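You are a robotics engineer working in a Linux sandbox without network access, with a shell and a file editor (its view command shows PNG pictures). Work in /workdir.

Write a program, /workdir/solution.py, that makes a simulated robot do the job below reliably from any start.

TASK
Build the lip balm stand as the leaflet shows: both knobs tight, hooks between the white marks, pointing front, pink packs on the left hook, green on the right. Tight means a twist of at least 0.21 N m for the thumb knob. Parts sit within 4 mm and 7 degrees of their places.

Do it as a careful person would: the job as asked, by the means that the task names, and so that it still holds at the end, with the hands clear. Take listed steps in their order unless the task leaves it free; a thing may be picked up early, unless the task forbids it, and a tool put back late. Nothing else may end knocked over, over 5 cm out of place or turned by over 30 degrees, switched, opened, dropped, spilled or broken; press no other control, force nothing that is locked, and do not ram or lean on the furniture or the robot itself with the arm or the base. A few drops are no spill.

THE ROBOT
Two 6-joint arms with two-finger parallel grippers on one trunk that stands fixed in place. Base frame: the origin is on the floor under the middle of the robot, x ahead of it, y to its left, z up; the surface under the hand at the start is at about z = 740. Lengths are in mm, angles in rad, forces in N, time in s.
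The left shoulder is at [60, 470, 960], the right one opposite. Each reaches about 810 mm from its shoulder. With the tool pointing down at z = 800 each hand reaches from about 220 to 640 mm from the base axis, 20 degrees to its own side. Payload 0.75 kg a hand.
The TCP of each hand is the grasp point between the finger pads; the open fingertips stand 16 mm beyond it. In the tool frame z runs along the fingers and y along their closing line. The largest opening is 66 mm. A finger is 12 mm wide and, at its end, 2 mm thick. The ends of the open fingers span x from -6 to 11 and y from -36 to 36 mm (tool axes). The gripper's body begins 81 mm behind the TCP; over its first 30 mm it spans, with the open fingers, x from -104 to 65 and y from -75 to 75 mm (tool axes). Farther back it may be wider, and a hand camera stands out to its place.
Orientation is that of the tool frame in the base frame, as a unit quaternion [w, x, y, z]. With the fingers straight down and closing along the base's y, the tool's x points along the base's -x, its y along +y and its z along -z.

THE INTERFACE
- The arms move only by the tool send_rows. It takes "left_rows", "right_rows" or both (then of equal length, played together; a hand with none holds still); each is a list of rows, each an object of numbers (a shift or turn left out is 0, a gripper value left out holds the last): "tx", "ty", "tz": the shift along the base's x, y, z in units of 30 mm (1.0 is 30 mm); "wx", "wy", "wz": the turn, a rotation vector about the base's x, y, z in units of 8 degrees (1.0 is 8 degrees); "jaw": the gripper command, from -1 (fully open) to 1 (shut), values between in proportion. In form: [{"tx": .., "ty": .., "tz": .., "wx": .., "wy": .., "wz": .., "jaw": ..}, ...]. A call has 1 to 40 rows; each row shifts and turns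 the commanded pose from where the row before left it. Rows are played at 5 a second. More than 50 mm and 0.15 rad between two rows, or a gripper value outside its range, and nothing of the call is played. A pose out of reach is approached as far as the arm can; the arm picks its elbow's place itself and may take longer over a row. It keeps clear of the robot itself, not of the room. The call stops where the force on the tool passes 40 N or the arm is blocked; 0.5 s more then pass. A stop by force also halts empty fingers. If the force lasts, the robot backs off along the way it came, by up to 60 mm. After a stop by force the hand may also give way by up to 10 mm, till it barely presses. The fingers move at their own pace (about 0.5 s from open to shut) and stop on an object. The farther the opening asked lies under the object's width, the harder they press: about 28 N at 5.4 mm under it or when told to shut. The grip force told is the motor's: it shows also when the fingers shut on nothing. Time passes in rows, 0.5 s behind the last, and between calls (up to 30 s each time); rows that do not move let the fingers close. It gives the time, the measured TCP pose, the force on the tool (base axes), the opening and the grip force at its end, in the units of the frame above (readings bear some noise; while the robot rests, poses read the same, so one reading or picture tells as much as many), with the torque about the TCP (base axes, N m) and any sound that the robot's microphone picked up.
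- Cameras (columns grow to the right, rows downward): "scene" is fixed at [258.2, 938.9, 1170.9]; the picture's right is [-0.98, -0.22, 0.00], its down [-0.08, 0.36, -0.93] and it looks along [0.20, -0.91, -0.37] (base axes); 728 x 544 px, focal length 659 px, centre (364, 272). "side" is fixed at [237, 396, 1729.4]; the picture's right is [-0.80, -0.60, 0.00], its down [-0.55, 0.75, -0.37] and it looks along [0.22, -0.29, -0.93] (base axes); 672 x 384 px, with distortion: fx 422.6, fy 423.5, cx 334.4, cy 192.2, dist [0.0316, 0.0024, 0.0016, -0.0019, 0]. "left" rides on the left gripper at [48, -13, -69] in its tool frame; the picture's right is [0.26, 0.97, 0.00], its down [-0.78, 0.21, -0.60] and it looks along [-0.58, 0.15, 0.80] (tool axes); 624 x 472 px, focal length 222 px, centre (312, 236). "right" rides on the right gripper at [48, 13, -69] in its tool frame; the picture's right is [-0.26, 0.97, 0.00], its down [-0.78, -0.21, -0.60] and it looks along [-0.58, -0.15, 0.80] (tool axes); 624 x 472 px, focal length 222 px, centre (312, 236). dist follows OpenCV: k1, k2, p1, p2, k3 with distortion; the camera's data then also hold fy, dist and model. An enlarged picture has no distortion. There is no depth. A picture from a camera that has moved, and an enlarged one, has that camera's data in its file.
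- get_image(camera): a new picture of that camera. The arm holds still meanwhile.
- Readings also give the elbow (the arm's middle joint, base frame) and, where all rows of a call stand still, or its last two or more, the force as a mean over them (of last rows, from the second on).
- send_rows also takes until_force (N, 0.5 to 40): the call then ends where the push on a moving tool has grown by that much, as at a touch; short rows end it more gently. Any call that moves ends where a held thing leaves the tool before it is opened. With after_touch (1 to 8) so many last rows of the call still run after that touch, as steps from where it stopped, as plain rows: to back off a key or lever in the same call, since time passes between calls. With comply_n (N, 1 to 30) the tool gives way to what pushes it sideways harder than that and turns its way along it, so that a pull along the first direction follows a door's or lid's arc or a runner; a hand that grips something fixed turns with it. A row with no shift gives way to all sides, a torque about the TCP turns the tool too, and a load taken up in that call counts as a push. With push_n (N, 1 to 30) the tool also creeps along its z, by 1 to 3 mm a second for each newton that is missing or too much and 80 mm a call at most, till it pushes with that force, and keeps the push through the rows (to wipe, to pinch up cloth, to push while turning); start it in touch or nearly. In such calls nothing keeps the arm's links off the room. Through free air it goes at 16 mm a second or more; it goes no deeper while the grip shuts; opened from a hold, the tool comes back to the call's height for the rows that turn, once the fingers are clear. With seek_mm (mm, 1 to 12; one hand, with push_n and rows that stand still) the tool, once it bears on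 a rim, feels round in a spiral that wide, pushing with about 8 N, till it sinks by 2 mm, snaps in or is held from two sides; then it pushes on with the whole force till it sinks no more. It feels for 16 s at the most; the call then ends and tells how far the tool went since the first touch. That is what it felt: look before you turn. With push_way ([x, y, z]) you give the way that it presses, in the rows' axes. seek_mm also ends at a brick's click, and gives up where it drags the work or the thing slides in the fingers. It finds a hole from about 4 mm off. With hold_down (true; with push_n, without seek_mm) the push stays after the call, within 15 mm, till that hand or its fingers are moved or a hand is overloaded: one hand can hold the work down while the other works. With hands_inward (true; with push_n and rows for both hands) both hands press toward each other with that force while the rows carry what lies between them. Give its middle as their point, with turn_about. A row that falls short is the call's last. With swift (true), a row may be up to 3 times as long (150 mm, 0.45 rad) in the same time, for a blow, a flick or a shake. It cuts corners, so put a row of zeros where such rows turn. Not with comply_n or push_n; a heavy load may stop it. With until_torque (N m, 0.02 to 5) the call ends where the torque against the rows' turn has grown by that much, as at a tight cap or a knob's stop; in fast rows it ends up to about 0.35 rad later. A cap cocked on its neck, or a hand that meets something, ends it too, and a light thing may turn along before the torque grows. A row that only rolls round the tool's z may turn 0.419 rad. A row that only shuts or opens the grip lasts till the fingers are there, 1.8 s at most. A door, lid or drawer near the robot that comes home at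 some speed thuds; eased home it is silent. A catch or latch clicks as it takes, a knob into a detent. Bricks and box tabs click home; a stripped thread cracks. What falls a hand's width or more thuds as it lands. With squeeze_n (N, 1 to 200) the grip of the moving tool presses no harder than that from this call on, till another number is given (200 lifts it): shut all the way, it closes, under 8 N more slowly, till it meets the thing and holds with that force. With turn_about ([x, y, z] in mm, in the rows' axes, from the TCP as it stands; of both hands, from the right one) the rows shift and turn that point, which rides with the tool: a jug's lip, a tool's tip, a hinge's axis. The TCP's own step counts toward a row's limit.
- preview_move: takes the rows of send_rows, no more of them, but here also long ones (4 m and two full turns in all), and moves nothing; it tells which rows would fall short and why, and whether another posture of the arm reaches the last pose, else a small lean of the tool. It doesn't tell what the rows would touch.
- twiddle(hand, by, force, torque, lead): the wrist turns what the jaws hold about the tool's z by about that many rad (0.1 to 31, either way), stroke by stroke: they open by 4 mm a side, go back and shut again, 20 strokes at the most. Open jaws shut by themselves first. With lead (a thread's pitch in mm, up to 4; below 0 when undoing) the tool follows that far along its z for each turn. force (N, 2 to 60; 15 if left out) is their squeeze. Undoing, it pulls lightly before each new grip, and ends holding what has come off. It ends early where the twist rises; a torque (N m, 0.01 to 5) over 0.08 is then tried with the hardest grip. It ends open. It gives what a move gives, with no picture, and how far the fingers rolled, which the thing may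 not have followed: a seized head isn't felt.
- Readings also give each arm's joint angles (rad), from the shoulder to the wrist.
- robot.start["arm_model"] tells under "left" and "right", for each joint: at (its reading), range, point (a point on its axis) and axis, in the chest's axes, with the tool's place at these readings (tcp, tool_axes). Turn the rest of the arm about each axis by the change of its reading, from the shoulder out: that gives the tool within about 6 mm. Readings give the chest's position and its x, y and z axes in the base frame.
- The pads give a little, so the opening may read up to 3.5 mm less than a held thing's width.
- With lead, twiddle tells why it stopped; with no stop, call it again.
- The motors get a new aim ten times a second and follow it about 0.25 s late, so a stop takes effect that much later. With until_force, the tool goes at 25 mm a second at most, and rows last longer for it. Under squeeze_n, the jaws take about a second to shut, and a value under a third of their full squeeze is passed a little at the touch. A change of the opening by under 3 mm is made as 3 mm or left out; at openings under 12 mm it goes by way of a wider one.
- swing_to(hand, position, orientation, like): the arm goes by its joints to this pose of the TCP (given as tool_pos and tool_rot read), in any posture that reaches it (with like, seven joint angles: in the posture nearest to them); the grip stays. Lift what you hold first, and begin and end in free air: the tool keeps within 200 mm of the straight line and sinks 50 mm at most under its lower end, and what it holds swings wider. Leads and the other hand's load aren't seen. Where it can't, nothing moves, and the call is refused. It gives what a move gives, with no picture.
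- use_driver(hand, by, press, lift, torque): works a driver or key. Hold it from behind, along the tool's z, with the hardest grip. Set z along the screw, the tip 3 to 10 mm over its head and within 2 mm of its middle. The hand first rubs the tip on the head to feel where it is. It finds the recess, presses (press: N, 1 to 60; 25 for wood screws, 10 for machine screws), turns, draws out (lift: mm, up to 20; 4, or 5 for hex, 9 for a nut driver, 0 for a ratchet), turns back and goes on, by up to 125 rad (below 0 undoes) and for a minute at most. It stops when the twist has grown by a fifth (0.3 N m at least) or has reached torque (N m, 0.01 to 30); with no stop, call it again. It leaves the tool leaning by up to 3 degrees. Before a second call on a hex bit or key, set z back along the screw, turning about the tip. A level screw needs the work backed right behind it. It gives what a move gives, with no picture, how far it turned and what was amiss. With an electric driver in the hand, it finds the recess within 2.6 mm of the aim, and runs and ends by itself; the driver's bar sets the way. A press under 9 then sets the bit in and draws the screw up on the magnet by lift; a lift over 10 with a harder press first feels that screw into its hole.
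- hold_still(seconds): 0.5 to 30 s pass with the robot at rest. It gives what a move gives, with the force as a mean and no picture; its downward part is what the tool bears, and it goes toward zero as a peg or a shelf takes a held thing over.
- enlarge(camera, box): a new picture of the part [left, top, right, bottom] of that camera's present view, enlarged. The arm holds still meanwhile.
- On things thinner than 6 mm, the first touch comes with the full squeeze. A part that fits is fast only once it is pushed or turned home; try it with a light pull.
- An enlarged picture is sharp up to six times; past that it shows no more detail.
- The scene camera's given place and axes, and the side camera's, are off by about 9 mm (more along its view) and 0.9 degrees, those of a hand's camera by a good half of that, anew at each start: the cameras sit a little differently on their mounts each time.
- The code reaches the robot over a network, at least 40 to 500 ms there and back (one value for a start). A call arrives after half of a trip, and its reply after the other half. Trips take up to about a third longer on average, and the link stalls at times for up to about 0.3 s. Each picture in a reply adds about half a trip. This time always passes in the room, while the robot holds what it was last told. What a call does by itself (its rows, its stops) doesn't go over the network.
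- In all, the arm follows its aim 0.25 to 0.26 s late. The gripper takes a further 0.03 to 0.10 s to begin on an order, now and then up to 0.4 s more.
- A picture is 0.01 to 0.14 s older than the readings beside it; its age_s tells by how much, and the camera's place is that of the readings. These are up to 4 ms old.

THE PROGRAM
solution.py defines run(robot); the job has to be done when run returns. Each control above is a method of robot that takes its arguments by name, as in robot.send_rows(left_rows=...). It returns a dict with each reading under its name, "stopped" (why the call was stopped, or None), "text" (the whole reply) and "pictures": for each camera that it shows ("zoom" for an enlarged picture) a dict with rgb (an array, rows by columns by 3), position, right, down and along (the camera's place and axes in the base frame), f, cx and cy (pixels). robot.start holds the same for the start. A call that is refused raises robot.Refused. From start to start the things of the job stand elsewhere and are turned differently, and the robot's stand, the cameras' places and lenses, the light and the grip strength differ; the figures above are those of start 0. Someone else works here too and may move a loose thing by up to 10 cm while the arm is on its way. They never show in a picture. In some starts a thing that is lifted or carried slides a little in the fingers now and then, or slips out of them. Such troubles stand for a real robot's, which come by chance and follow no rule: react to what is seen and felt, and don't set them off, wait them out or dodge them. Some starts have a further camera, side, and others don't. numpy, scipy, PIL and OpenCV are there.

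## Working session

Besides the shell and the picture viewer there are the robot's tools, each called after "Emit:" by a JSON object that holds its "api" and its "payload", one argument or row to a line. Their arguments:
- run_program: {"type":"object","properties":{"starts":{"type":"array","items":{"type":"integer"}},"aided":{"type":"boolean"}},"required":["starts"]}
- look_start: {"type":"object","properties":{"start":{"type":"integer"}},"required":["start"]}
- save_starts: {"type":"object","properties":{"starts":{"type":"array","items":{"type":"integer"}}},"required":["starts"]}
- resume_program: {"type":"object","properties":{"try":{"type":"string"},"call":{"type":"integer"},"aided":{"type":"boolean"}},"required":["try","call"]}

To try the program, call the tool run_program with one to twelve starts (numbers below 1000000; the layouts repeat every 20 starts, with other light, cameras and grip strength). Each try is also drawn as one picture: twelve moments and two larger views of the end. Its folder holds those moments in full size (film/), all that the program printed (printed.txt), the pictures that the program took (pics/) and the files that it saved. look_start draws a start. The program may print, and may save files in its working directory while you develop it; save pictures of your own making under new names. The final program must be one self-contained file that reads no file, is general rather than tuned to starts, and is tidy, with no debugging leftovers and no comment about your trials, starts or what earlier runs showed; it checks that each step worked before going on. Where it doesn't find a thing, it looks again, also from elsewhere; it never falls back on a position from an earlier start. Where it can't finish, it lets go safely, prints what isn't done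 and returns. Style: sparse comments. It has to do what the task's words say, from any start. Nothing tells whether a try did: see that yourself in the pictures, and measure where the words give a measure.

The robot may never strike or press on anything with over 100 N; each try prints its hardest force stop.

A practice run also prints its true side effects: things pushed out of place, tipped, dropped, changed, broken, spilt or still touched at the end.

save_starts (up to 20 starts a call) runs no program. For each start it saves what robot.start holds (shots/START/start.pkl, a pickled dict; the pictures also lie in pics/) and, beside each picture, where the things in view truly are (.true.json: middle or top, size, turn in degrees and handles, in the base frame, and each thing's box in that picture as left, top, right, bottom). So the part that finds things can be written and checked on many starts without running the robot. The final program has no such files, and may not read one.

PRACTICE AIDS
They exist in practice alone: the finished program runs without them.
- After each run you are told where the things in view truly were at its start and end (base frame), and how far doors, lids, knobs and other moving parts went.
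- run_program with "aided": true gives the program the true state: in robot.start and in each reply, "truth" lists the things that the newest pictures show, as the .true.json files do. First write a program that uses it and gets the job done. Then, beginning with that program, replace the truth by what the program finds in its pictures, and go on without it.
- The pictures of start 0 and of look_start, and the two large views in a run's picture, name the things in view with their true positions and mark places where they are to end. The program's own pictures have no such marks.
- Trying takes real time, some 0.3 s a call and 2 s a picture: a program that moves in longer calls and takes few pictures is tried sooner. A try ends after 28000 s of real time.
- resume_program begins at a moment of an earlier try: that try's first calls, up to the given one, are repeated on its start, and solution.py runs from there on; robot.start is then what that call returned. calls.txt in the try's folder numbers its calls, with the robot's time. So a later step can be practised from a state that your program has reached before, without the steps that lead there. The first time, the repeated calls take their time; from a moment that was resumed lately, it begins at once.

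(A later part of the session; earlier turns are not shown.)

```bash
cd /workdir; wc -l src/*.py; cat src/j_main.py
```

```text
   192 src/a_base.py
   133 src/b_shape.py
   120 src/c_parts.py
   344 src/d_vision.py
   307 src/e_arm.py
   308 src/f_world.py
   347 src/g_plan.py
   348 src/h_find.py
   367 src/i_job.py
   190 src/j_main.py
  2656 total
from i_job import *

# ---------------------------------------------------------------- the job

ATTEMPTS, HOPELESS = 8, 60


class Job:
    def __init__(self, robot):
        self.world = World(robot)
        self.hands, self.finder = Hands(self.world), Finder(self.world)
        self.planner = self.hands.planner
        self.base, self.steps = leaflet_steps()
        self.places = sum(self.steps, [])
        self.base.part = next(body for body in self.world.lost if body.kind == "foot")
        self.reviewed = False

    def spares(self, kind):
        """The parts of this kind that aren't mounted; one that is in a hand comes alone."""
        loose = [part for part in self.world.all(kind) if not any(place.part is part for place in self.places)]
        return [part for part in loose if part.parent in self.world.arms] or loose

    def cost(self, part, place):
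        plan = self.planner.plan(part, place.ways(self.base.part.pose))
        return plan.cost if plan else HOPELESS

    def choose(self, places):
        """The price of the place to fill next, its part and the place, with an eye on the step's other place."""
        loads, options = [arm.load for arm in self.world.arms if arm.load], []
        for place in places:
            for part in self.spares(place.kind):
                price, kept = self.cost(part, place), (part.parent, part.local)
                total = price - 100 * (part in loads)
                part.parent, part.local, place.part = self.base.part, place.nominal, part
                for other in places:
                    if other is not place and not loads:
                        total += 0.9 * min([self.cost(spare, other) for spare in self.spares(other.kind)], default=0)
                (part.parent, part.local), place.part = kept, None
                options.append((total, price, part, place))
        return min(options, key=lambda option: option[0])[1:]

    def draw_foot(self):
        """Draws the foot toward where the hands get at it best; False if that can't be done."""
        pull = self.planner.drag(self.base.part)
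        if pull:
            self.world.park(self.world.other(pull[0]), loaded=True)
            self.hands.drag(self.base.part, *pull)
        return bool(pull)

    def mount(self, part, place):
        hands, self.reviewed = self.hands, False
        seat = place.seat @ place.turn(hands.fetch(part, place.ways(self.base.part.pose)))
        skill = dict(post=hands.set_post, bar=hands.set_bar, knob=hands.set_knob, hook=hands.set_hook).get(place.kind, hands.set_pack)
        skill(part, place, seat)

    def misfit(self, place):
        """Looks how far a mounted part is from its seat."""
        world, part, support, pivot = self.world, place.part, place.on.part, place.fit.pivot
        part.loosen(np.divide(place.fit.sigmas, 2))
        world.survey(part, support, np.r_[outline(part), around(apply(part.pose, pivot), 30)], tolerance(0.9, 0.9, 2, 2.5),
                     world.nearest(part.pose[:3, 3]), 2, [support.parent] * bool(support.parent))
        return gap(place.seat @ shift(pivot), part.seat @ shift(pivot))

    def finish(self, place):
        """Tightens, or checks and corrects, a part that has been put in its place."""
        if place.kind == "knob":
            good = self.hands.tighten(place.part, place.on.part)
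        else:
            good = (np.abs(self.misfit(place)) <= place.fit.limits).all()
        if not good:
            place.corrections += 1
            if place.corrections <= 4 and (place.kind == "knob" or self.correct(place)):
                return
            print("The %s may sit amiss." % place.name)
        place.done = True

    def correct(self, place):
        """Slides a hook or a pack to its place; a post or the bar is left to be taken up again."""
        part = place.part
        if place.kind in ("post", "bar"):
            place.part = None
            return True
        plan = self.planner.shifting(part, place.on.part.pose @ place.seat)
        if plan:
            self.reviewed = False
            self.hands.grasp(plan.arm, part, plan.grip)
            place.part = None
            (self.hands.slide_hook if place.kind == "hook" else self.hands.slide_pack)(part, place)
        return bool(plan)

    def advance(self):
        """Does the next thing that the leaflet asks for; at the end it checks the hooks and packs once more."""
        step = next((step for step in self.steps if not all(place.done for place in step)), None)
        if step is None:
            for place in sum(self.steps[3:], []):
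                place.done, self.reviewed = False, True
            return
        waiting = [place for place in step if not place.done]
        begun = [place for place in waiting if place.part]
        if begun:
            return self.finish(begun[0])
        ahead = waiting + (self.steps[4] if step is self.steps[3] else [])
        if not all(self.planner.reaches(place, self.base.part) for place in ahead) and self.draw_foot():
            return
        price, part, place = self.choose(waiting)
        if price > DEAR and self.draw_foot():
            return
        if price == HOPELESS and part.parent in self.world.arms:
            self.hands.lay_down(part)
            raise Trouble("the %s had to be put down" % NAMES[part.kind])
        self.mount(part, place)

    def withdraw(self, arm):
        """Frees the hand from whatever it was doing."""
        world, part, arm.ahead = self.world, arm.load, []
        if not part:
            if world.clearance(arm, arm.width)(arm.q[None])[0] < 15:
                arm.grip(min(66, max(arm.width + 8, 14)))
                world.retreat(arm)
            return
        for place in self.places:
            if place.kind == part.kind and not place.part and place.on.part in world.things:
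                corners = place.on.part.pose @ place.way
                way = np.array([pose[:3, 3] for a, b in zip(corners, corners[1:]) for pose in between(a, b, 4)])
                k = np.argmin(norm(way - part.pose[:3, 3]))
                if k and norm(way[k] - part.pose[:3, 3]) < 30:
                    path = arm.solve(np.array([shift(point - way[k]) @ arm.pose for point in way[k::-1]]))
                    if arm.chain.follows(path):
                        world.make_room(arm, path)
                        arm.drive(path)
                    return

    def recover(self, trouble):
        """Gets the hands clear and finds again what has gone missing."""
        world = self.world
        body = trouble.body if trouble.body in world.things else None
        for arm in world.arms:
            self.withdraw(arm)
        if body and body.parent in world.arms:
            if not self.hands.find_in_hand(body):
                self.hands.lay_down(body)
        elif body:
            for arm in world.arms:
                if arm.load:
                    world.park(arm, loaded=True)
            world.forget(body)
        for place in self.places:
            if place.part not in world.things:
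                place.part, place.done = None, False
        for lost in world.lost * world.stocked:
            for place in self.places:
                if place.kind == lost.kind and not place.part and place.on.part in world.things and lost in world.lost:
                    if norm(gap(place.on.part.pose @ place.seat, lost.pose)[:3]) < 90 and self.finder.probe(
                            lost, place.on.part, place.seat, np.add(place.fit.sigmas, place.fit.stray), place.fit.pivot):
                        place.part = lost
        self.finder.take_stock()

    def let_go(self):
        """Leaves both hands empty and clear of the work, as far as that can be done."""
        for arm in sorted(self.world.arms, key=lambda arm: bool(arm.load)) * 2:
            try:
                self.withdraw(arm)
                if arm.load:
                    self.hands.lay_down(arm.load)
                self.world.park(arm)
            except Trouble as trouble:
                print("While withdrawing:", trouble)

    def run(self):
        best, failures, trouble = 0, 0, Trouble()
        for arm in self.world.arms:
            self.world.gauge_fingers(arm)
        while failures < ATTEMPTS and not (self.reviewed and all(place.done for place in self.places)):
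            try:
                if trouble:
                    self.recover(trouble)
                trouble = None
                self.advance()
            except Trouble as new:
                print("Trying again:", new)
                trouble, failures = new, failures + 1
            if sum(place.done for place in self.places) > best:
                best, failures = best + 1, 0
        self.let_go()
        undone = [place.name for place in self.places if not place.done]
        print("Not done: " + ", ".join(undone) if undone else "The stand is built.")


def run(robot):
    Job(robot).run()
```

```bash
cd /workdir; cat src/i_job.py
```

```text
from h_find import *

# ---------------------------------------------------------------- handling the parts

CREEP, FIRM = 2.9, 0.42
MOST_PULL = GIVE * [7, 9, 7, 2, 2, 0.5]


class Hands:
    """The skills. Each raises Trouble if it doesn't come off."""

    def __init__(self, world):
        self.world, self.planner = world, Planner(world)

    def opening(self, arm, part, tool, width):
        """The widest useful opening that the neighbours leave room for."""
        blocks, spares = self.world.blocks([part]), np.array([16, 13, 10, 8, 6])
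        rooms = np.array([block_gap(moved_balls(tool, arm.finger_balls(width + spare)), blocks) for spare in spares])
        return width + spares[np.argmax(rooms >= np.minimum(rooms[-1], spares / 2) - 0.5)]

    def grasp(self, arm, part, grip):
        world = self.world
        giver = part.parent if part.parent in world.arms else None
        world.travel(arm, arm.solve(part.pose @ grip.entry @ BACK), self.opening(arm, part, part.pose @ grip.entry, grip.span))
        for back in (-18, -4):
            near = around(apply(part.pose @ grip.entry, PAD), 18)
            points = near if back > -10 and part.kind in ("post", "bar") else np.r_[near, outline(part)]
            if not part.parent:
                part.loosen(LYING)
            world.survey(part, arm, points, tolerance(1.2, 1.2, 2.5, 2.5), None if giver else world.other(arm), 1)
            if not self.planner.allows(arm, part.pose @ grip.entry, grip.span, part):
                raise Trouble("the %s has shifted" % NAMES[part.kind])
            if not arm.line(part.pose @ grip.entry @ shift(0, 0, back), 6):
                raise Trouble("something is in the way to the " + NAMES[part.kind])
            arm.settle(part.pose @ grip.entry @ shift(0, 0, back))
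        for _ in range(2):
            arm.settle(part.pose @ grip.entry, rounds=2)
            off = gap(np.eye(4), inverse(arm.pose @ shift(PAD)) @ part.pose @ grip.entry @ shift(PAD)) * [1, 0, 1, 0, 1, 0]
            if norm(off[:3]) < 2.8:
                arm.grip(0, squeeze_n=10 if grip.width == BLISTER else 200)
                break
        if grip.span > grip.width and grip.width + 1 < arm.width < grip.span + 2:
            self.draw_out(arm, part)
            raise Trouble("the %s had to be drawn into the open first" % NAMES[part.kind])
        if not max(0.22 * grip.width, grip.width - 4.5) < arm.width < grip.width + 1.9:
            self.planner.shun(part.kind, grip)
            raise Trouble("the %s wasn't caught" % NAMES[part.kind])
        if part.parent in world.all("block"):
            part.parent.loosen(3 * LYING)
        askew = 1 + (grip.span > grip.width)
        part.place(arm, nudge(shift(PAD), off) @ inverse(grip.pose @ shift(PAD)), askew * IN_HAND, apply(grip.pose, PAD))
        arm.load, arm.hold = part, grip
        if giver:
            self.release(giver)

    def draw_out(self, arm, post):
        """Slides a post that has stayed askew between the fingers toward the side that the hand leans to."""
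        way, start = unit(np.cross(post.pose[:3, 2], Z)), arm.pose
        moves = np.array([shift(-np.sign(way @ start[:3, 2]) * way * far + 2 * Z) for far in range(15, 51, 5)])
        blocks = [(ALOFT @ pose, half) for pose, half in self.world.blocks([post])]
        balls = np.r_[moved_balls(post.pose, post.shape.balls), moved_balls(start, arm.hand_balls(arm.width + 11))]
        move = moves[np.argmax(np.minimum(block_gap(moved_balls(ALOFT @ moves, balls), blocks), 15) + np.arange(len(moves)) / 10)]
        arm.line(move @ start, 4)
        post.place(None, shift(gap(start, arm.pose)[:3] * [1, 1, 0]) @ post.pose, FLAT, apply(inverse(post.pose) @ start, PAD))
        self.release(arm)
        self.world.survey(post, arm, outline(post), tolerance(1.5, 1.5, 2, 2), self.world.other(arm), 1)

    def release(self, arm):
        arm.load = None
        arm.grip(arm.width + 11)
        self.world.retreat(arm)

    def lift(self, part, astride):
        """Raises the part just taken. A hook that sits astride binds unless it is pulled at its saddle and rocked."""
        arm, start, pose = part.parent, part.parent.pose, part.pose
        rows = np.arange(1, 9)
        rocks = np.c_[1.5 * np.sin(rows * np.pi / 4) - 1, 0 * rows, 1.5 * np.sin(rows * np.pi / 2)] * DEG @ pose[:3, :3].T

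        def rise():
            return arm.pose[2, 3] - start[2, 3]

        for _ in range(8):
            if astride and rise() < 21:
                tools = [shift(0, 0, rise() + row) @ spin(rock, apply(pose, -8 * Z)) @ start for row, rock in zip(rows, rocks)]
                arm.drive(arm.solve(np.array(tools)), force=6 * Z, point=part.seat[:3, 3])
        if not astride or rise() >= 21:
            arm.line(LIFT @ start, 6)
        if rise() < 32:
            arm.line(start, 3)
            part.place(None, pose, FALLEN)
            self.release(arm)
            raise Missing(part, "sticks")

    def check_hold(self, part):
        part.loosen(SLIP / 2)
        self.world.survey(part, part.parent, outline(part), tolerance(1.5, 1.5, 2.5, 2.5), self.world.other(part.parent), 1)

    def find_in_hand(self, part):
        """Looks for a held part that has slid or swung far in the fingers."""
        world, arm, seat = self.world, part.parent, part.seat
        for swing in np.array([0, 25, -25, 50, -50, 80, -80]) * DEG:
            part.place(arm, spin(swing * Y, PAD) @ seat, 2.5 * SLIP, apply(inverse(seat), PAD))
            try:
                world.survey(part, arm, outline(part), tolerance(1.5, 1.5, 2.5, 2.5), world.other(arm), 1 + (swing == 0))
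                return True
            except Missing:
                part.place(arm, seat, SLIP, apply(inverse(seat), PAD))
        return False

    def lay_down(self, part):
        """Puts the held part on the table, where it has to be found anew."""
        arm, pose = part.parent, self.planner.berth(part)
        if pose is not None:
            self.world.travel(arm, arm.solve(LIFT @ pose @ inverse(part.seat)))
            arm.line(pose @ inverse(part.seat), 4, until_force=15)
            part.place(None, part.pose, FALLEN)
            self.release(arm)
            self.world.forget(part)

    def fetch(self, part, ways):
        """Gets the part into a hand and to the start of one of the ways; gives that way's number."""
        world, planner = self.world, self.planner
        for _ in range(7):
            plan = planner.plan(part, ways)
            if plan is None:
                raise Missing(part, "can't be got at")
            arm, taker = plan.arm, world.other(plan.arm)
            if arm.load is not part:
                astride = part.kind == "hook" and part.pose[2, 3] > TABLE + 45 and part.pose[2, 2] > 0.9
                self.grasp(arm, part, plan.grip)
                self.lift(part, astride)
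                self.check_hold(part)
            elif not plan.second:
                world.travel(arm, arm.solve(ways[plan.way][0] @ inverse(part.seat)))
                return plan.way
            else:
                world.travel(arm, arm.solve(plan.meeting @ plan.grip.pose))
                self.check_hold(part)
                if norm(gap(inverse(plan.grip.pose), part.seat)[3:]) < 8 * DEG:
                    self.grasp(taker, part, plan.second)
                    self.check_hold(part)
        self.lay_down(part)
        raise Trouble("no good grip on the " + NAMES[part.kind])

    def align(self, part, target, seat, point, points, tolerances, also=()):
        """Brings the held part to a pose in the target's frame, checked by sight."""
        world, arm = self.world, part.parent
        for look in range(3):
            world.survey(part, target, points, tolerances, world.other(arm), 1 if look else 3, also)
            miss = gap(part.pose @ shift(point), target.pose @ seat @ shift(point))
            if norm(miss[:3]) < 2.5 and norm(miss[3:]) < 1.2 * DEG and look:
                return
            tool = target.pose @ seat @ inverse(part.seat)
            if not self.planner.allows(arm, tool, arm.width, part):
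                raise Trouble("the %s has shifted in the fingers" % NAMES[part.kind])
            arm.settle(tool, apply(part.seat, point))

    def offset(self, part, target, seat):
        return apply(inverse(target.pose @ seat), part.pose[:3, 3])

    def sink(self, part, target, seat, rim, stir):
        """Lowers the held part past a rim that lies this high over its seat; where it catches, it stirs and comes anew."""
        arm, aim = part.parent, np.zeros(3)

        def tool(offset):
            return target.pose @ seat @ shift(offset) @ inverse(part.seat)

        for peck in range(3):
            if peck:
                arm.line(tool(aim + (rim + 4) * Z), 3)
                arm.settle(tool(aim + (rim + 4) * Z), part.seat[:3, 3], 0.7, 2)
            arm.line(tool(aim + (rim - 6) * Z), 2)
            landed = self.offset(part, target, seat)
            if landed[2] > rim - 3.5:
                ring = [tool(aim + point + (rim - 3) * Z) for point in circle(1.5 * stir, 8)] + [tool(aim + (rim - 6) * Z)]
                arm.drive(arm.solve(np.array(ring)), force=-4 * Z, point=part.seat[:3, 3])
            if self.offset(part, target, seat)[2] < rim - 3.5:
                return arm.line(tool(-2 * Z), 3)
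            aim = (aim - 0.6 * landed + self.world.random.normal(0, 0.4 * stir, 3)) * [1, 1, 0]
        return False

    def insert(self, part, target, seat, rim, point, points, tolerances, also=(), stir=1.1):
        """Lowers the held part to its seat and sees that it has got there."""
        world, arm = self.world, part.parent
        for _ in range(6):
            self.align(part, target, shift(0, 0, rim + 5) @ seat, point, points, tolerances, also)
            sunk = self.sink(part, target, seat, rim, stir)
            self.steady()
            part.loosen(SLIP / 2)
            if sunk:
                world.survey(part, target, np.r_[points, outline(part)], tolerance(1.2, 1, 3, 5), world.other(arm), 2, also)
                miss = self.offset(part, target, seat)
                if miss[2] < 3 and norm(miss[:2]) < 6:
                    return
            arm.line(shift(0, 0, max(3, rim + 6 - self.offset(part, target, seat)[2])) @ arm.pose, 3)
        raise Trouble("the %s doesn't go into its place" % NAMES[part.kind])

    def leave(self, part, place, rise=0.0):
        """Lets go of a part that now rests at its place."""
        arm, place.part = part.parent, part
        part.place(place.on.part, shift(0, 0, rise) @ place.seat, place.fit.sigmas, place.fit.pivot)
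        self.release(arm)
        self.steady()

    def steady(self):
        """The stand's top has some play and its foot slides, so they may lie elsewhere after a touch."""
        for foot in self.world.all("foot"):
            foot.loosen(LYING / 4)
            for body in self.world.all("post", "bar"):
                if body.parent is foot:
                    body.loosen([0, 0, 0, 0.008, 0.008, 0.005] if body.kind == "post" else [1.5, 1.5, 0.1, 0.008, 0.002, 0.008])

    def set_post(self, post, place, seat):
        world, foot = self.world, place.on.part
        mouth = apply(foot.pose @ seat, 36 * Z)
        world.survey(post, foot, np.r_[outline(post), around(mouth, 20)], tolerance(1.5, 1.5, 0.7, 2), world.other(post.parent))
        self.insert(post, foot, seat, 36, 0 * Z, around(mouth + 8 * Z, 24), tolerance(0.6, 1, 1, 1.5))
        self.leave(post, place)

    def set_bar(self, bar, place, seat):
        world, foot, posts = self.world, place.on.part, self.world.all("post")
        studs = np.concatenate([around(apply(post.pose, 224 * Z), 25) for post in posts])
        world.survey(bar, foot, np.r_[studs, outline(bar)], tolerance(1, 1.5, 1, 1), world.other(bar.parent), 3, posts)
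        self.insert(bar, foot, seat, 33, 0 * Z, studs, tolerance(0.6, 1, 1, 0.4), posts)
        self.leave(bar, place)

    def set_knob(self, knob, place, seat):
        post = place.on.part
        top = around(apply(post.pose, 224 * Z), 28)
        self.insert(knob, post, shift(0, 0, 7.9) @ seat, 6, 0 * Z, top, tolerance(0.5, 1, 2, 1e3), self.world.all("bar"))
        self.leave(knob, place, 7.9)

    def thread_left(self, knob, post, watcher):
        """How far the knob has yet to turn before it meets the bar."""
        world, points = self.world, around(knob.pose[:3, 3] + 5 * Z, 28)
        knob.loosen([0, 0, 0.5, 0, 0, 0])
        self.steady()
        world.survey(knob, post, points, tolerance(1, 0.25, 3, 1e3), watcher, 2, world.all("bar"))
        return (knob.seat[2, 3] - BAR_Z + FLOOR_Z) / LEAD

    def wrench(self, arm, path):
        """Turns in small steps; True if the knob stands firm: the twist is high, or the fingers ride over its corners."""
        twist, widths = 0, [arm.width]
        for q in np.linspace(path[0], path[-1], 12)[1:]:
            if twist < FIRM:
                arm.drive([q])
                twist, widths = max(twist, arm.twist), widths + [arm.width]
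        return twist >= FIRM or (twist > -0.25 * arm.pose[2, 2] and np.ptp(widths) > 0.7)

    def tighten(self, knob, post):
        """Runs the knob down in long strokes, then in short ones; True once it has stood firm twice."""
        world = self.world
        arm, grips = self.planner.stroke(knob, knob.pose)
        if arm is None:
            raise Trouble("no way to turn the knob")
        stride, swift = (3, dict(swift=True)) if grips[0][2, 2] < -0.99 else (1, {})
        arm.ahead = arm.solve(knob.pose @ grips[::3])
        world.travel(arm, arm.solve(knob.pose @ grips[0] @ BACK), 43)
        world.survey(knob, arm, around(knob.pose[:3, 3], 40), tolerance(1, 1, 1e3, 1e3), world.other(arm), 1, [post])
        arm.line(knob.pose @ grips[0], 6)
        left, firm, crept, unseen, stalled = self.thread_left(knob, post, world.other(arm)), 0, 0, 0, 0
        wary = False
        while firm < 2 and crept < 12:
            arm.settle(knob.pose @ grips[0])
            path, short = arm.solve(knob.pose @ grips), wary or left <= CREEP
            world.make_room(arm, path)
            arm.grip(0, squeeze_n=200)
            if not 26 < arm.width < 34:
                raise Trouble("the knob wasn't caught")
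            if short:
                wary = self.wrench(arm, path[:7])
                firm += wary
            else:
                path = path[:int((left - CREEP + 0.8) / STROKE_STEP) + 1]
                wary = not arm.drive(path[::-stride][::-1], force=-3 * Z, **swift) or arm.twist > FIRM
            done = np.argmin(np.abs(path - arm.q).max(1))
            arm.drive([arm.q])
            arm.grip(43)
            arm.drive(path[:done + 1:stride][::-1], **swift)
            arm.learn()
            turned = done * STROKE_STEP
            crept, unseen = crept + max(turned, 0.5) * short, unseen + max(turned, 0.5)
            knob.local, left = shift(0, 0, -LEAD * min(turned, max(left, 0))) @ knob.local, left - turned
            if unseen > 4 or left < 6 or wary:
                hoped, left = left, self.thread_left(knob, post, world.other(arm))
                stalled, unseen = (stalled + unseen) * (left > hoped + 0.6 * unseen and left > CREEP), 0
            if stalled > 14:
                raise Trouble("the knob doesn't run down")
        arm.ahead = []
        world.retreat(arm)
        post.parent.loosen(3 * LYING)
        world.survey(post.parent, arm, outline(post.parent), tolerance(2, 2, 2, 1), world.other(arm), 1)
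        return firm == 2 and left < 2.5 * CREEP

    def set_hook(self, hook, place, seat):
        world, bar = self.world, place.on.part
        world.survey(hook, bar, outline(hook, bar), tolerance(1.5, 1.5, 1, 0.6), world.other(hook.parent))
        saddle = around(apply(bar.pose @ seat, 8 * Z), 30)
        self.insert(hook, bar, shift(0, -0.4, 0) @ seat, 17, -17 * Z, saddle, tolerance(0.5, 1, 1.5, 1), stir=1.5)
        self.slide_hook(hook, place)

    def slide_hook(self, hook, place):
        """Centres the held hook between its marks and lets go."""
        world, bar, arm = self.world, place.on.part, hook.parent
        for _ in range(4):
            hook.loosen(SLIP / 3)
            world.survey(hook, bar, around(hook.pose[:3, 3], 35), tolerance(0.5, 1, 3, 3), world.other(arm), 1)
            miss = gap(place.seat, inverse(bar.pose) @ hook.pose)
            if (np.abs(miss) > [40, 4, 7, 0.25, 0.25, 0.2]).any():
                raise Trouble("the hook doesn't sit on the bar")
            if abs(miss[0]) < 1.2 and miss[2] < 2:
                break
            arm.settle(shift(bar.pose[:3, :3] @ (miss[:3] * [-1, 0, -1] + Z)) @ arm.pose, hook.seat[:3, 3], tolerance=0.7)
            self.steady()
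        self.leave(hook, place)

    def set_pack(self, pack, place, seat):
        world, arm, hook = self.world, pack.parent, place.on.part
        way = [shift(0, -7, 0) @ place.way[1], *place.way[1:]]
        world.survey(pack, hook, outline(pack, hook), tolerance(1.5, 1.5, 1.5, 2), world.other(arm), 3, [hook.parent])
        self.align(pack, hook, way[0], HOLE, around(apply(hook.pose @ way[1], HOLE), 35), tolerance(0.7, 0.7, 2, 2))
        path = arm.solve(hook.pose @ np.array([pose for a, b in zip(way, way[1:]) for pose in between(a, b, 3)]) @ inverse(pack.seat))
        world.make_room(arm, path)
        arm.drive(path)
        self.slide_pack(pack, place, 12)

    def slide_pack(self, pack, place, reach=45):
        """Brings the held pack, which is on the rod, to its depth and lets go."""
        world, arm, hook = self.world, pack.parent, place.on.part
        goal = shift(0, 0, 1.5) @ place.seat
        for look in range(4):
            pack.loosen(SLIP / (3 if look else 1))
            self.steady()
            world.survey(pack, hook, outline(pack, hook), tolerance(0.8, 1, 2, 2), world.other(arm), 1, [hook.parent])
            miss = gap(goal @ shift(HOLE), inverse(hook.pose) @ pack.pose @ shift(HOLE))
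            if (np.abs(miss) > [7, reach, 8, 0.3, 0.4, 0.5]).any():
                raise Trouble("the pack isn't on the rod")
            if (np.abs(miss) < [2, 1.2, 2.5, 0.06, 0.08, 0.045]).all():
                break
            arm.settle(hook.pose @ goal @ inverse(pack.seat), apply(pack.seat, HOLE), tolerance=0.8)
        self.leave(pack, place)

    def drag(self, foot, arm, grip, poses):
        """Draws the foot along by a socket or post that lies loosely between the fingers."""
        world, fork, socket = self.world, grip.pose, apply(grip.pose, PAD)
        world.travel(arm, arm.solve(foot.pose @ fork @ BACK), grip.width + 12)
        world.survey(foot, arm, around(apply(foot.pose, socket), 60), tolerance(2, 2, 3, 3), world.other(arm), 1)
        poses = foot.pose @ inverse(poses[0]) @ poses
        arm.settle(poses[0] @ fork, tolerance=2)
        arm.grip(grip.width)
        path, pull, k = arm.solve(poses @ fork), np.zeros(6), 1
        world.make_room(arm, path)
        # The joints are soft, so the command creeps ahead till the foot comes along.
        for _ in range(4 * len(path)):
            if k < len(path) and arm.drive([path[k] + pull] * 2):
                pull = np.clip(pull + 0.7 * (path[k] - arm.q), -MOST_PULL, MOST_PULL)
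                k += norm(apply(arm.pose, PAD) - apply(poses[k], socket)) < 7
            else:
                break
        here = arm.q
        arm.drive([here + share * (arm.chain.solve(arm.aim) - arm.lead(here)) for share in (0.75, 0.5, 0.25, 0, 0)])
        arm.grip(grip.width + 12)
        reached = poses[np.argmin(norm(apply(poses, socket) - apply(arm.pose_at(here), PAD)))]
        foot.place(None, reached, LYING * [6, 6, 1, 1, 1, 8], socket)
        self.steady()
        world.retreat(arm)
        world.survey(foot, arm, outline(foot), tolerance(2, 2, 2, 1), world.other(arm), 2)
```

```bash
cd /workdir; cat src/g_plan.py
```

```text
from collections import namedtuple
from f_world import *

# ---------------------------------------------------------------- choosing grasps

FOOT_RIM, FOOT_GYRATION = oblong(118, 77) + 8 * Z, 95.0
HANDY, ALOFT = frame(rotation(-90 * DEG * Z), [450, 140, TABLE]), shift(0, 0, 1e3)
KNOB_GRIP, STROKE_STEP, LEAD, BLISTER = 12.5 * Z, 0.135, 1.25 / (2 * np.pi), 24


def resting(kind, *turns):
    """The poses in which a part, turned by these degrees about y and then x, lies on the plane z = 0."""
    shape, out = SHAPES[kind], []
    for about_y, about_x in turns:
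        M = spin(about_x * DEG * X) @ spin(about_y * DEG * Y) @ shift(-shape.middle)
        out.append(shift(0, 0, -apply(M, shape.corners)[:, 2].min()) @ M)
    return out


RESTS = {kind: resting(kind, *turns) for kind, turns in dict(
    rack=[(0, 0)], foot=[(0, 0)], block=[(0, 0)], post=[(0, 90)], bar=[(0, 0), (0, 90)], knob=[(0, 0), (0, 180), (0, 90)],
    hook=[(90, 6), (-90, 6), (0, 8), (180, 0)], pink=[(0, 90), (0, -90)], green=[(0, 90), (0, -90)]).items()}


Grip = namedtuple("Grip", "pose width entry span cost loose")
Grip.__doc__ = """The tool's pose in a part's frame and the opening, while it holds and as it comes; a price, and a further
one for mounting the part with it."""


def grips(points, closing, approach, pitches, width, cost, loose=0.0):
    out = []
    for point, pitch, flip in itertools.product(points, pitches, (1, -1)):
        pose = facing(rotation(closing * pitch * DEG) @ approach, flip * closing, point) @ shift(-PAD)
        out.append(Grip(pose, width, pose, width, cost(np.array(point), abs(pitch)), loose))
    return out


def post_grips():
    """A post that lies close to something tall is taken askew; it rolls flat against the pads."""
    out, places = [], np.outer([45, 75, 100, 125, 150, 175], Z)
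    for closing, approach in [(X, Y), (X, -Y), (Y, X), (Y, -X)]:
        def price(point, pitch):
            return abs(point[2] - 110) / 60 + pitch / 60
        out += grips(places, closing, approach, range(-60, 61, 15), 16, price)
        for roll in np.array([-24, -14, 14, 24]) * DEG:
            for grip in grips(places[:4] - 12 * abs(roll) * approach, closing, approach, range(-45, 46, 15), 16, price):
                out.append(grip._replace(entry=spin(roll * Z) @ grip.pose, span=round(16 + 12 * abs(roll)), cost=grip.cost + 6 * abs(roll)))
    return out


def all_grips(kind):
    ring = range(-165, 181, 15)
    if kind == "post":
        return post_grips()
    if kind == "bar":
        points = [(x, 0, 10) for x in (-60, -30, 0, 30, 60)]
        return (grips(points, Y, -Z, ring, 6, lambda p, a: abs(p[0]) / 25 + a / 120)
                + grips(points, Z, Y, ring, 20, lambda p, a: abs(p[0]) / 25 + 1.5))
    if kind == "knob":
        round_ = sum((grips([KNOB_GRIP], rotation(Z * a * DEG) @ X, -Z, ring, 30, lambda p, a: a / 40) for a in range(0, 180, 15)), [])
        return [grip._replace(pose=grip.pose @ shift(PAD * X), entry=grip.pose @ shift(PAD * X)) for grip in round_]
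    if kind == "hook":
        out = grips(list(itertools.product((-9, -5, 0, 5, 9), [0], (1, -2, -5))), Y, -Z, range(-105, 106, 15), 12,
                    lambda p, a: abs(p[0]) / 15 + (p[2] + 5) / 8)
        for depth, roll in itertools.product((24, 45, 68), range(-90, 90, 15)):
            out += grips([rod_point(depth)], rotation(Y * roll * DEG) @ X, Y, ring, 4, lambda p, a: 0.6 + depth / 60 + abs(roll) / 90,
                         3 if depth < 30 else np.inf)
        shallow = [grip._replace(pose=grip.pose @ shift(-2.5 * Z), entry=grip.pose @ shift(-2.5 * Z), cost=grip.cost + 4, loose=np.inf)
                   for grip in out if grip.width == 4]
        return out + shallow
    points = [(s * x, 0, z) for s in (-1, 1) for x, z in ((16, 104), (16, 87), (20, 55), (20, 28))] + [(0, 0, 7), (0, 0, 86)]
    out = grips(points, Y, -Z, ring, 2, lambda p, a: 0.6 * (p[2] < 80))
    for side, pitch in itertools.product((-1, 1), range(-60, 61, 15)):
        points = [(0, side * (8 + min(abs(pitch) / 12, 2.6)), z) for z in (35, 55)]
        out += grips(points, X, -side * Y, [pitch], BLISTER, lambda p, a: 6 + a / 20, 4)
    return out


def stacked(grips):
    return Grip(*(np.array(values) for values in zip(*grips)))


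def pick(grips, k):
    return Grip(*(values[k] for values in grips))


def fitting_grips(arm, kind):
    """The grips at which only the pads meet the part."""
    grips = stacked(all_grips(kind))
    blocks, good = [(ALOFT @ pose, half) for pose, half in SHAPES[kind].blocks], np.zeros(len(grips.pose), bool)
    for width in set(grips.width):
        k = grips.width == width
        good[k] = block_gap(moved_balls(ALOFT @ grips.pose[k], arm.hand_balls(width + 6)), blocks) > 1.4
    return pick(grips, good)


Plan = namedtuple("Plan", "cost arm grip way meeting second", defaults=(None, None, None))
ROOMY, TIGHT, DEAR = 0.8, -1.5, 20


class Planner:
    def __init__(self, world):
        self.world = world
        self.grips = {kind: fitting_grips(world.arms[0], kind) for kind in ("post", "bar", "knob", "hook", *PACKS)}

    def shun(self, kind, grip):
        """Makes a grip that has failed dearer, and those like it."""
        grips = self.grips[kind]
        grips.cost[np.abs((grips.entry - grip.entry) * [1, 1, 1, 0.01]).max((1, 2)) < 0.3] += 1.5

    def price(self, arm, tools, widths, skip, spare=6.0, least=ROOMY):
        """What it costs the arm to go along each row of tool poses; infinite where it has less than the least room."""
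        Q = arm.solve(tools)
        slack = arm.chain.slack(Q).min(1) + 0.085 * (least < 0)
        smooth = np.abs(np.diff(Q, axis=1)).max((1, 2)) < 0.9
        cost, blocks = np.full(len(tools), np.inf), self.world.blocks(skip)
        body = self.world.clearance(arm, None, skip, alone=True, load=False)
        for width in set(widths):
            k = np.flatnonzero((slack > 0.05) & smooth & (widths == width))
            if len(k):
                fingers = block_gap(moved_balls(tools[k], arm.finger_balls(width + spare)), blocks).min(1)
                k, fingers = k[fingers > least], fingers[fingers > least]
            if len(k):
                room = body(Q[k].reshape(-1, 6)).reshape(len(k), -1).min(1)
                cost[k] = 8 / (room - min(least, 0) + 3) + 1.5 / (fingers - min(least, 0) + 0.5) + 0.12 / slack[k]
                cost[k[room <= least]] = np.inf
        return cost

    def allows(self, arm, tool, width, part):
        """Whether a pose that sight has corrected is still about possible."""
        return np.isfinite(self.price(arm, np.array([[tool, tool]]), np.array([width]), self.world.members(part), 0, -4)[0])

    def taking(self, arm, part, grips, least=ROOMY):
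        at = part.pose @ grips.entry
        return self.price(arm, np.stack([at @ BACK, at @ shift(0, 0, -20), at, LIFT @ at], 1), grips.span, [part], least=least)

    def putting(self, arm, part, ways, grips, least=ROOMY):
        """For each grip the price of the best of the ways, and that way's number."""
        costs = []
        for way in ways:
            tools = np.array(way) @ grips.pose[:, None]
            costs.append(self.price(arm, np.concatenate([tools, tools[:, -1:] @ BACK], 1), grips.width, [part], least=least))
        return np.min(costs, 0) + grips.loose, np.argmin(costs, 0)

    def meeting(self, giver, taker, part, given, taken):
        """Where the part can pass from one hand to the other with these grips: a price and the part's pose."""
        world, n = self.world, 1500
        H = np.tile(np.eye(4), (n, 1, 1))
        H[:, :3, :3] = Rotation.from_quat(world.random.normal(size=(n, 4))).as_matrix()
        H[:, :3, 3] = world.random.uniform([270, -230, 880], [480, 230, 1130], (n, 3)) - H[:, :3, :3] @ part.shape.middle
        Q = [arm.solve(np.stack([H @ grip.pose @ BACK, H @ grip.pose], 1)) for arm, grip in ((giver, given), (taker, taken))]
        slack = np.minimum(giver.chain.slack(Q[0]), taker.chain.slack(Q[1])).min(1)
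        slack[np.abs(np.diff(np.concatenate(Q, 2), axis=1)).max((1, 2)) > 0.6] = 0
        k = np.argsort(-slack)[:50]
        k = k[slack[k] > 0.12]
        if not len(k):
            return np.inf, None
        a, b = Q[0][k, 1], Q[1][k, 1]
        rooms = [world.clearance(arm, 30, [part], alone=True, load=False)(q) for arm, q in ((giver, a), (taker, b))]
        rooms += [block_gap(moved_balls(H[k], part.shape.balls), world.blocks([part])),
                  ball_gap(giver.limb_balls(a), taker.limb_balls(b)),
                  ball_gap(moved_balls(H[k], part.shape.balls), np.concatenate([giver.limb_balls(a), taker.limb_balls(b)], 1))]
        room = np.min(rooms, 0)
        cost = np.where(room > 20, 20 / np.maximum(room, 1) + 0.15 / slack[k], np.inf)
        return cost.min(), H[k[cost.argmin()]]

    def passing(self, giver, part, given, first, second):
        """The cheapest change of hands, from the grips given at the prices first to any grip at the prices second."""
        taker, grips, pairs, plans = self.world.other(giver), self.grips[part.kind], [], []
        second = np.where(grips.span == grips.width, second, np.inf)
        options = [[k for k in np.argsort(cost)[:150] if np.isfinite(cost[k])] for cost in (first, second)]
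        if not all(options):
            return None
        theirs = np.array([np.concatenate([moved_balls(grips.pose[j] @ shift(0, 0, back), taker.hand_balls(grips.width[j] + 14))
                                           for back in (0, -25)]) for j in options[1]])
        for i in options[0]:
            room = ball_gap(theirs, moved_balls(given.pose[i], giver.hand_balls(given.width[i] + 10)))
            opposed = grips.pose[options[1], :3, 2] @ given.pose[i, :3, 2]
            pairs += [(first[i] + second[j] + 25 / r + max(0, o), i, j) for j, r, o in zip(options[1], room, opposed) if r > 6]
        for cost, i, j in sorted(pairs)[:40]:
            if len(plans) < 4:
                extra, pose = self.meeting(giver, taker, part, pick(given, i), pick(grips, j))
                plans += [Plan(cost + extra + 2.5, giver, pick(given, i), None, pose, pick(grips, j))] * bool(np.isfinite(extra))
        return min(plans, key=lambda plan: plan.cost, default=None)

    def held(self, part):
        pose, width = inverse(part.seat), max(part.parent.width, 0)
        return stacked([Grip(pose, width, pose, width, 0.0, part.parent.hold.loose)])

    def plan(self, part, ways, least=ROOMY):
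        """How to get the part into a hand that can take it along one of the ways, at a squeeze if need be; else None."""
        world, grips, plans = self.world, self.grips[part.kind], []
        puts = {arm: self.putting(arm, part, ways, grips, least)[0] + grips.cost for arm in world.arms}
        if part.parent in world.arms:
            given = self.held(part)
            (cost,), (way,) = self.putting(part.parent, part, ways, given, least)
            plans.append(Plan(cost, part.parent, pick(given, 0), way))
            takes = {part.parent: np.zeros(1)}
        else:
            given, takes = grips, {arm: self.taking(arm, part, grips, least) for arm in world.arms}
            for arm in world.arms:
                k = np.argmin(takes[arm] + puts[arm])
                plans.append(Plan((takes[arm] + puts[arm])[k], arm, pick(grips, k)))
        for arm in takes:
            first, second = takes[arm] + given.cost * 0.7, puts[world.other(arm)]
            if first.min() + second.min() + 3.5 < min(plan.cost for plan in plans):
                plans += filter(None, [self.passing(arm, part, given, first, second)])
        pads, putting = apply(grips.pose, PAD), np.minimum(*puts.values())
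        for arm in takes:
            # As a detour, the other hand can hold the part away from where it is to be gripped.
            if np.isfinite(putting).any() and not np.isfinite([plan.cost for plan in plans]).any():
                second = grips.cost - np.minimum(norm(pads - pads[putting.argmin()]), 60) / 20 + world.random.uniform(10, 12, len(pads))
                plans += filter(None, [self.passing(arm, part, given, takes[arm] + given.cost * 0.7, second)])
        best = min(plans, key=lambda plan: plan.cost)
        if np.isfinite(best.cost):
            return best._replace(cost=best.cost + DEAR * (least == TIGHT))
        return self.plan(part, ways, TIGHT) if least == ROOMY else None

    def shifting(self, part, goal):
        """The hand and the grip for sliding a mounted part to a pose near by; None if there is none."""
        grips = self.grips[part.kind]
        here, there = part.pose @ grips.pose, goal @ grips.pose
        tools = np.stack([here @ BACK, here @ shift(0, 0, -20), here, there, there @ BACK], 1)
        costs = np.array([self.price(arm, tools, grips.width, [part]) for arm in self.world.arms]) + grips.cost + grips.loose
        hand, k = np.unravel_index(costs.argmin(), costs.shape)
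        return Plan(costs[hand, k], self.world.arms[hand], pick(grips, k)) if np.isfinite(costs[hand, k]) else None

    def reaches(self, place, foot):
        """Whether some hand can serve the place with the foot where it is."""
        grips = self.grips[place.kind]
        ways = place.ways(foot.pose)
        if place.kind == "knob" and self.stroke(place.part, foot.pose @ place.nominal)[0] is None:
            return False
        return any((self.putting(arm, None, ways, grips)[0] < 5).sum() >= 3 for arm in self.world.arms)

    def drag(self, foot):
        """The pull at a socket or post that brings the foot nearest to facing the robot: hand, fork and the foot's poses."""
        world, stand, options = self.world, self.world.members(foot), []
        rim = np.linspace(FOOT_RIM, np.roll(FOOT_RIM, -1, 0), 16).reshape(-1, 3) @ np.eye(3, 4)
        blocks = [(ALOFT @ pose, half) for pose, half in world.blocks(stand)]

        def room(M):
            return block_gap(moved_balls(ALOFT @ M, rim), blocks)

        def awkwardness(M):
            d = gap(M, HANDY)
            return np.hypot(norm(d[:2]) / 100, d[5] / 0.8)

        least, now = min(15, room(foot.pose) - 1), awkwardness(foot.pose)
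        for side, way in itertools.product((-1, 1), unit(circle(1, 16))):
            pin, poses = np.array([side * SOCKET_X, STAND_Y, 32]), [foot.pose]
            pin[2] += 30 * any(post.seat[0, 3] * side > 0 for post in stand if post.kind == "post")
            turn = np.cross(pin, way) * Z / FOOT_GYRATION ** 2
            step = nudge(np.eye(4), np.r_[way, turn] * 10 / norm(way + np.cross(turn, pin)))
            while len(poses) < 11 and room(poses[-1] @ step) > least:
                poses.append(poses[-1] @ step)
                if len(poses) in (5, 7, 9, 11) and awkwardness(poses[-1]) < now - 0.1:
                    options.append((awkwardness(poses[-1]), pin, way, np.array(poses)))
        for _, pin, way, poses in sorted(options, key=lambda option: option[0]):
            forks = stacked(grips([pin], way, -Z, range(-80, 81, 10), 30 if pin[2] > 48 else 40, lambda p, a: 0))
            along = np.concatenate([poses[::2] @ forks.pose[:, None], (poses[-1] @ forks.pose @ BACK)[:, None]], 1)
            costs = [self.price(arm, np.stack([along[:, 0] @ BACK, along[:, 0]], 1), forks.width, [], 12)
                     + self.price(arm, along, forks.width, stand, 25) + 9 * bool(arm.load) for arm in world.arms]
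            hand, k = np.unravel_index(np.argmin(costs), np.shape(costs))
            if costs[hand][k] < 3.5:
                return world.arms[hand], pick(forks, k), poses
        return None

    def berth(self, part):
        """A pose on a free spot of the table, lying if possible, where the hand can let go of the part."""
        world, arm, random, n = self.world, part.parent, self.world.random, 6000
        rests = [rest @ spin(k * np.pi / 2 * Z * (part.kind in ("post", "knob"))) for rest in RESTS[part.kind] for k in range(4)]
        tilts = random.normal(size=(n, 3)) * np.resize([0, 0, 0.2, 0.6], (n, 1))
        poses = np.array([spin(random.uniform(0, 2 * np.pi) * Z) @ spin(tilt) @ rests[random.integers(len(rests))] for tilt in tilts])
        x, balls = world.all("rack")[0].pose[0, 3], moved_balls(poses, part.shape.balls)
        poses[:, :3, 3] += random.uniform([x - 130, -420, TABLE], [x + 100, 300, TABLE], (n, 3))
        poses[:, 2, 3] -= (balls[..., 2] - balls[..., 3]).min(1)
        room = block_gap(moved_balls(ALOFT @ poses, part.shape.balls), [(ALOFT @ M, half) for M, half in world.blocks([part])])
        tools = poses @ inverse(part.seat)
        costs = self.price(arm, np.stack([LIFT @ tools, tools, tools @ BACK], 1), np.full(n, arm.width), [part])
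        costs += np.where(room > 8, 90 / np.maximum(room, 1), np.inf) + 0.3 * apply(poses, part.shape.middle)[:, 2]
        return poses[costs.argmin()] if np.isfinite(costs.min()) else None

    def stroke(self, knob, pose):
        """The hand and its poses, in the frame of the knob at pose, for the best clockwise stroke."""
        best = 0, None, None
        for arm, pitch in ((a, p) for p in sorted(range(-70, 71, 10), key=abs) for a in self.world.arms):
            grip = facing(rotation(X * pitch * DEG) @ -Z, X, KNOB_GRIP) @ shift(-PAD * [0.4, 0, 1])
            grips = np.array([spin(-Z * STROKE_STEP * k) @ grip for k in range(100)])
            tools, run = pose @ grips, 0
            ways = np.stack([tools @ shift(0, 0, -25), tools], 1)
            free = self.price(arm, ways, np.full(100, 31), [knob], 12) < 3.2
            smooth = np.r_[False, np.abs(np.diff(arm.solve(tools), axis=0)).max(1) < 0.33]
            for k in range(100):
                run = free[k] * (run * smooth[k] + 1)
                score = run / (1 + abs(pitch) / 40)
                if run >= 5 and score > best[0]:
                    best = score, arm, grips[k + 1 - run:k + 1]
            if best[0] > 35:
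                break
        return best[1:]


# ---------------------------------------------------------------- where the parts go

Fit = namedtuple("Fit", "pivot sigmas stray limits")
Fit.__doc__ = "How a part sits: about which of its points, how exactly as a rule and after a mishap, and how far off it may be."
HUNG = Fit(HOLE, [1.5, 2, 0.7, 0.05, 0.03, 0.06], [0, 8, 0, 0.03, 0.03, 0.1], [3.5, 2.8, 3, 10 * DEG, 6 * DEG, 5.5 * DEG])
FITS = dict(post=Fit(20 * Z, [0.3, 0.3, 1, 0.012, 0.012, 0.02], [0, 0, 5, 0, 0, 0], [3, 3, 3.5, 0.07, 0.07, 0.2]),
            bar=Fit(0 * Z, [2, 2, 1, 0.01, 0.01, 0.012], [0, 0, 6, 0, 0.05, 0], [8, 8, 3.5, 0.1, 0.04, 0.1]),
            knob=Fit(0 * Z, [0.3, 0.3, 1.5, 0.01, 0.01, 0.001], [0, 0, 3, 0, 0, 0], None),
            hook=Fit(0 * Z, [1.5, 0.2, 1.5, 0.03, 0.01, 0.01], [6, 0, 1, 0, 0, 0], [2.6, 3, 3, 0.1, 0.1, 0.1]),
            pink=HUNG, green=HUNG)


class Place:
    """A part's seat in the frame of the place that carries it, and the way in; turns counts its like-looking turns."""

    def __init__(self, name, kind, on, seat, way, turns=1):
        self.name, self.kind, self.on, self.seat, self.way, self.turns = name, kind, on, seat, np.array(way), turns
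        self.under, self.fit = on.nominal if on else np.eye(4), FITS.get(kind)
        self.nominal, self.part, self.done, self.corrections = self.under @ seat, None, False, 0

    def turn(self, k):
        return spin(Z * 2 * np.pi * k / self.turns)

    def ways(self, foot):
        return [foot @ self.under @ self.way @ self.turn(k) for k in range(self.turns)]


def leaflet_steps():
    """The foot's place, and the places of each step. The foot's front is -y, its left -x."""
    def lowered(name, kind, on, point, heights, turns):
        return Place(name, kind, on, shift(point), [shift(point + h * Z) for h in heights], turns)

    def hung(row, colour, hook, depth):
        way = [shift(rod_point(y) - HOLE) for y in (25 - ROD_TIP[1], -ROD_TIP[1], -ROD_KNEE[1], depth)]
        return Place("%s %s pack" % (row, colour), colour, hook, shift(0, 0, -3.9) @ way[-1], way)

    sides = (("left", -1), ("right", 1))
    foot = Place("foot", "foot", None, np.eye(4), [])
    posts = [lowered(name + " post", "post", foot, [s * SOCKET_X, STAND_Y, FLOOR_Z], (73, 48, 0), 4) for name, s in sides]
    bar = lowered("cross bar", "bar", foot, [0, STAND_Y, SHOULDER_Z], (67, 42, 0), 2)
    knobs = [lowered(name + " knob", "knob", post, [0, 0, BAR_Z - FLOOR_Z], (47, 22, 8), 5) for (name, _), post in zip(sides, posts)]
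    hooks = [lowered(name + " hook", "hook", bar, [s * HOOK_X, 0, 20], (48, 23, 0), 1) for name, s in sides]
    rows = [[hung(row, colour, hook, depth) for colour, hook in zip(PACKS, hooks)] for row, depth in (("rear", 28), ("front", 58))]
    return foot, [posts, [bar], knobs, hooks] + rows
```

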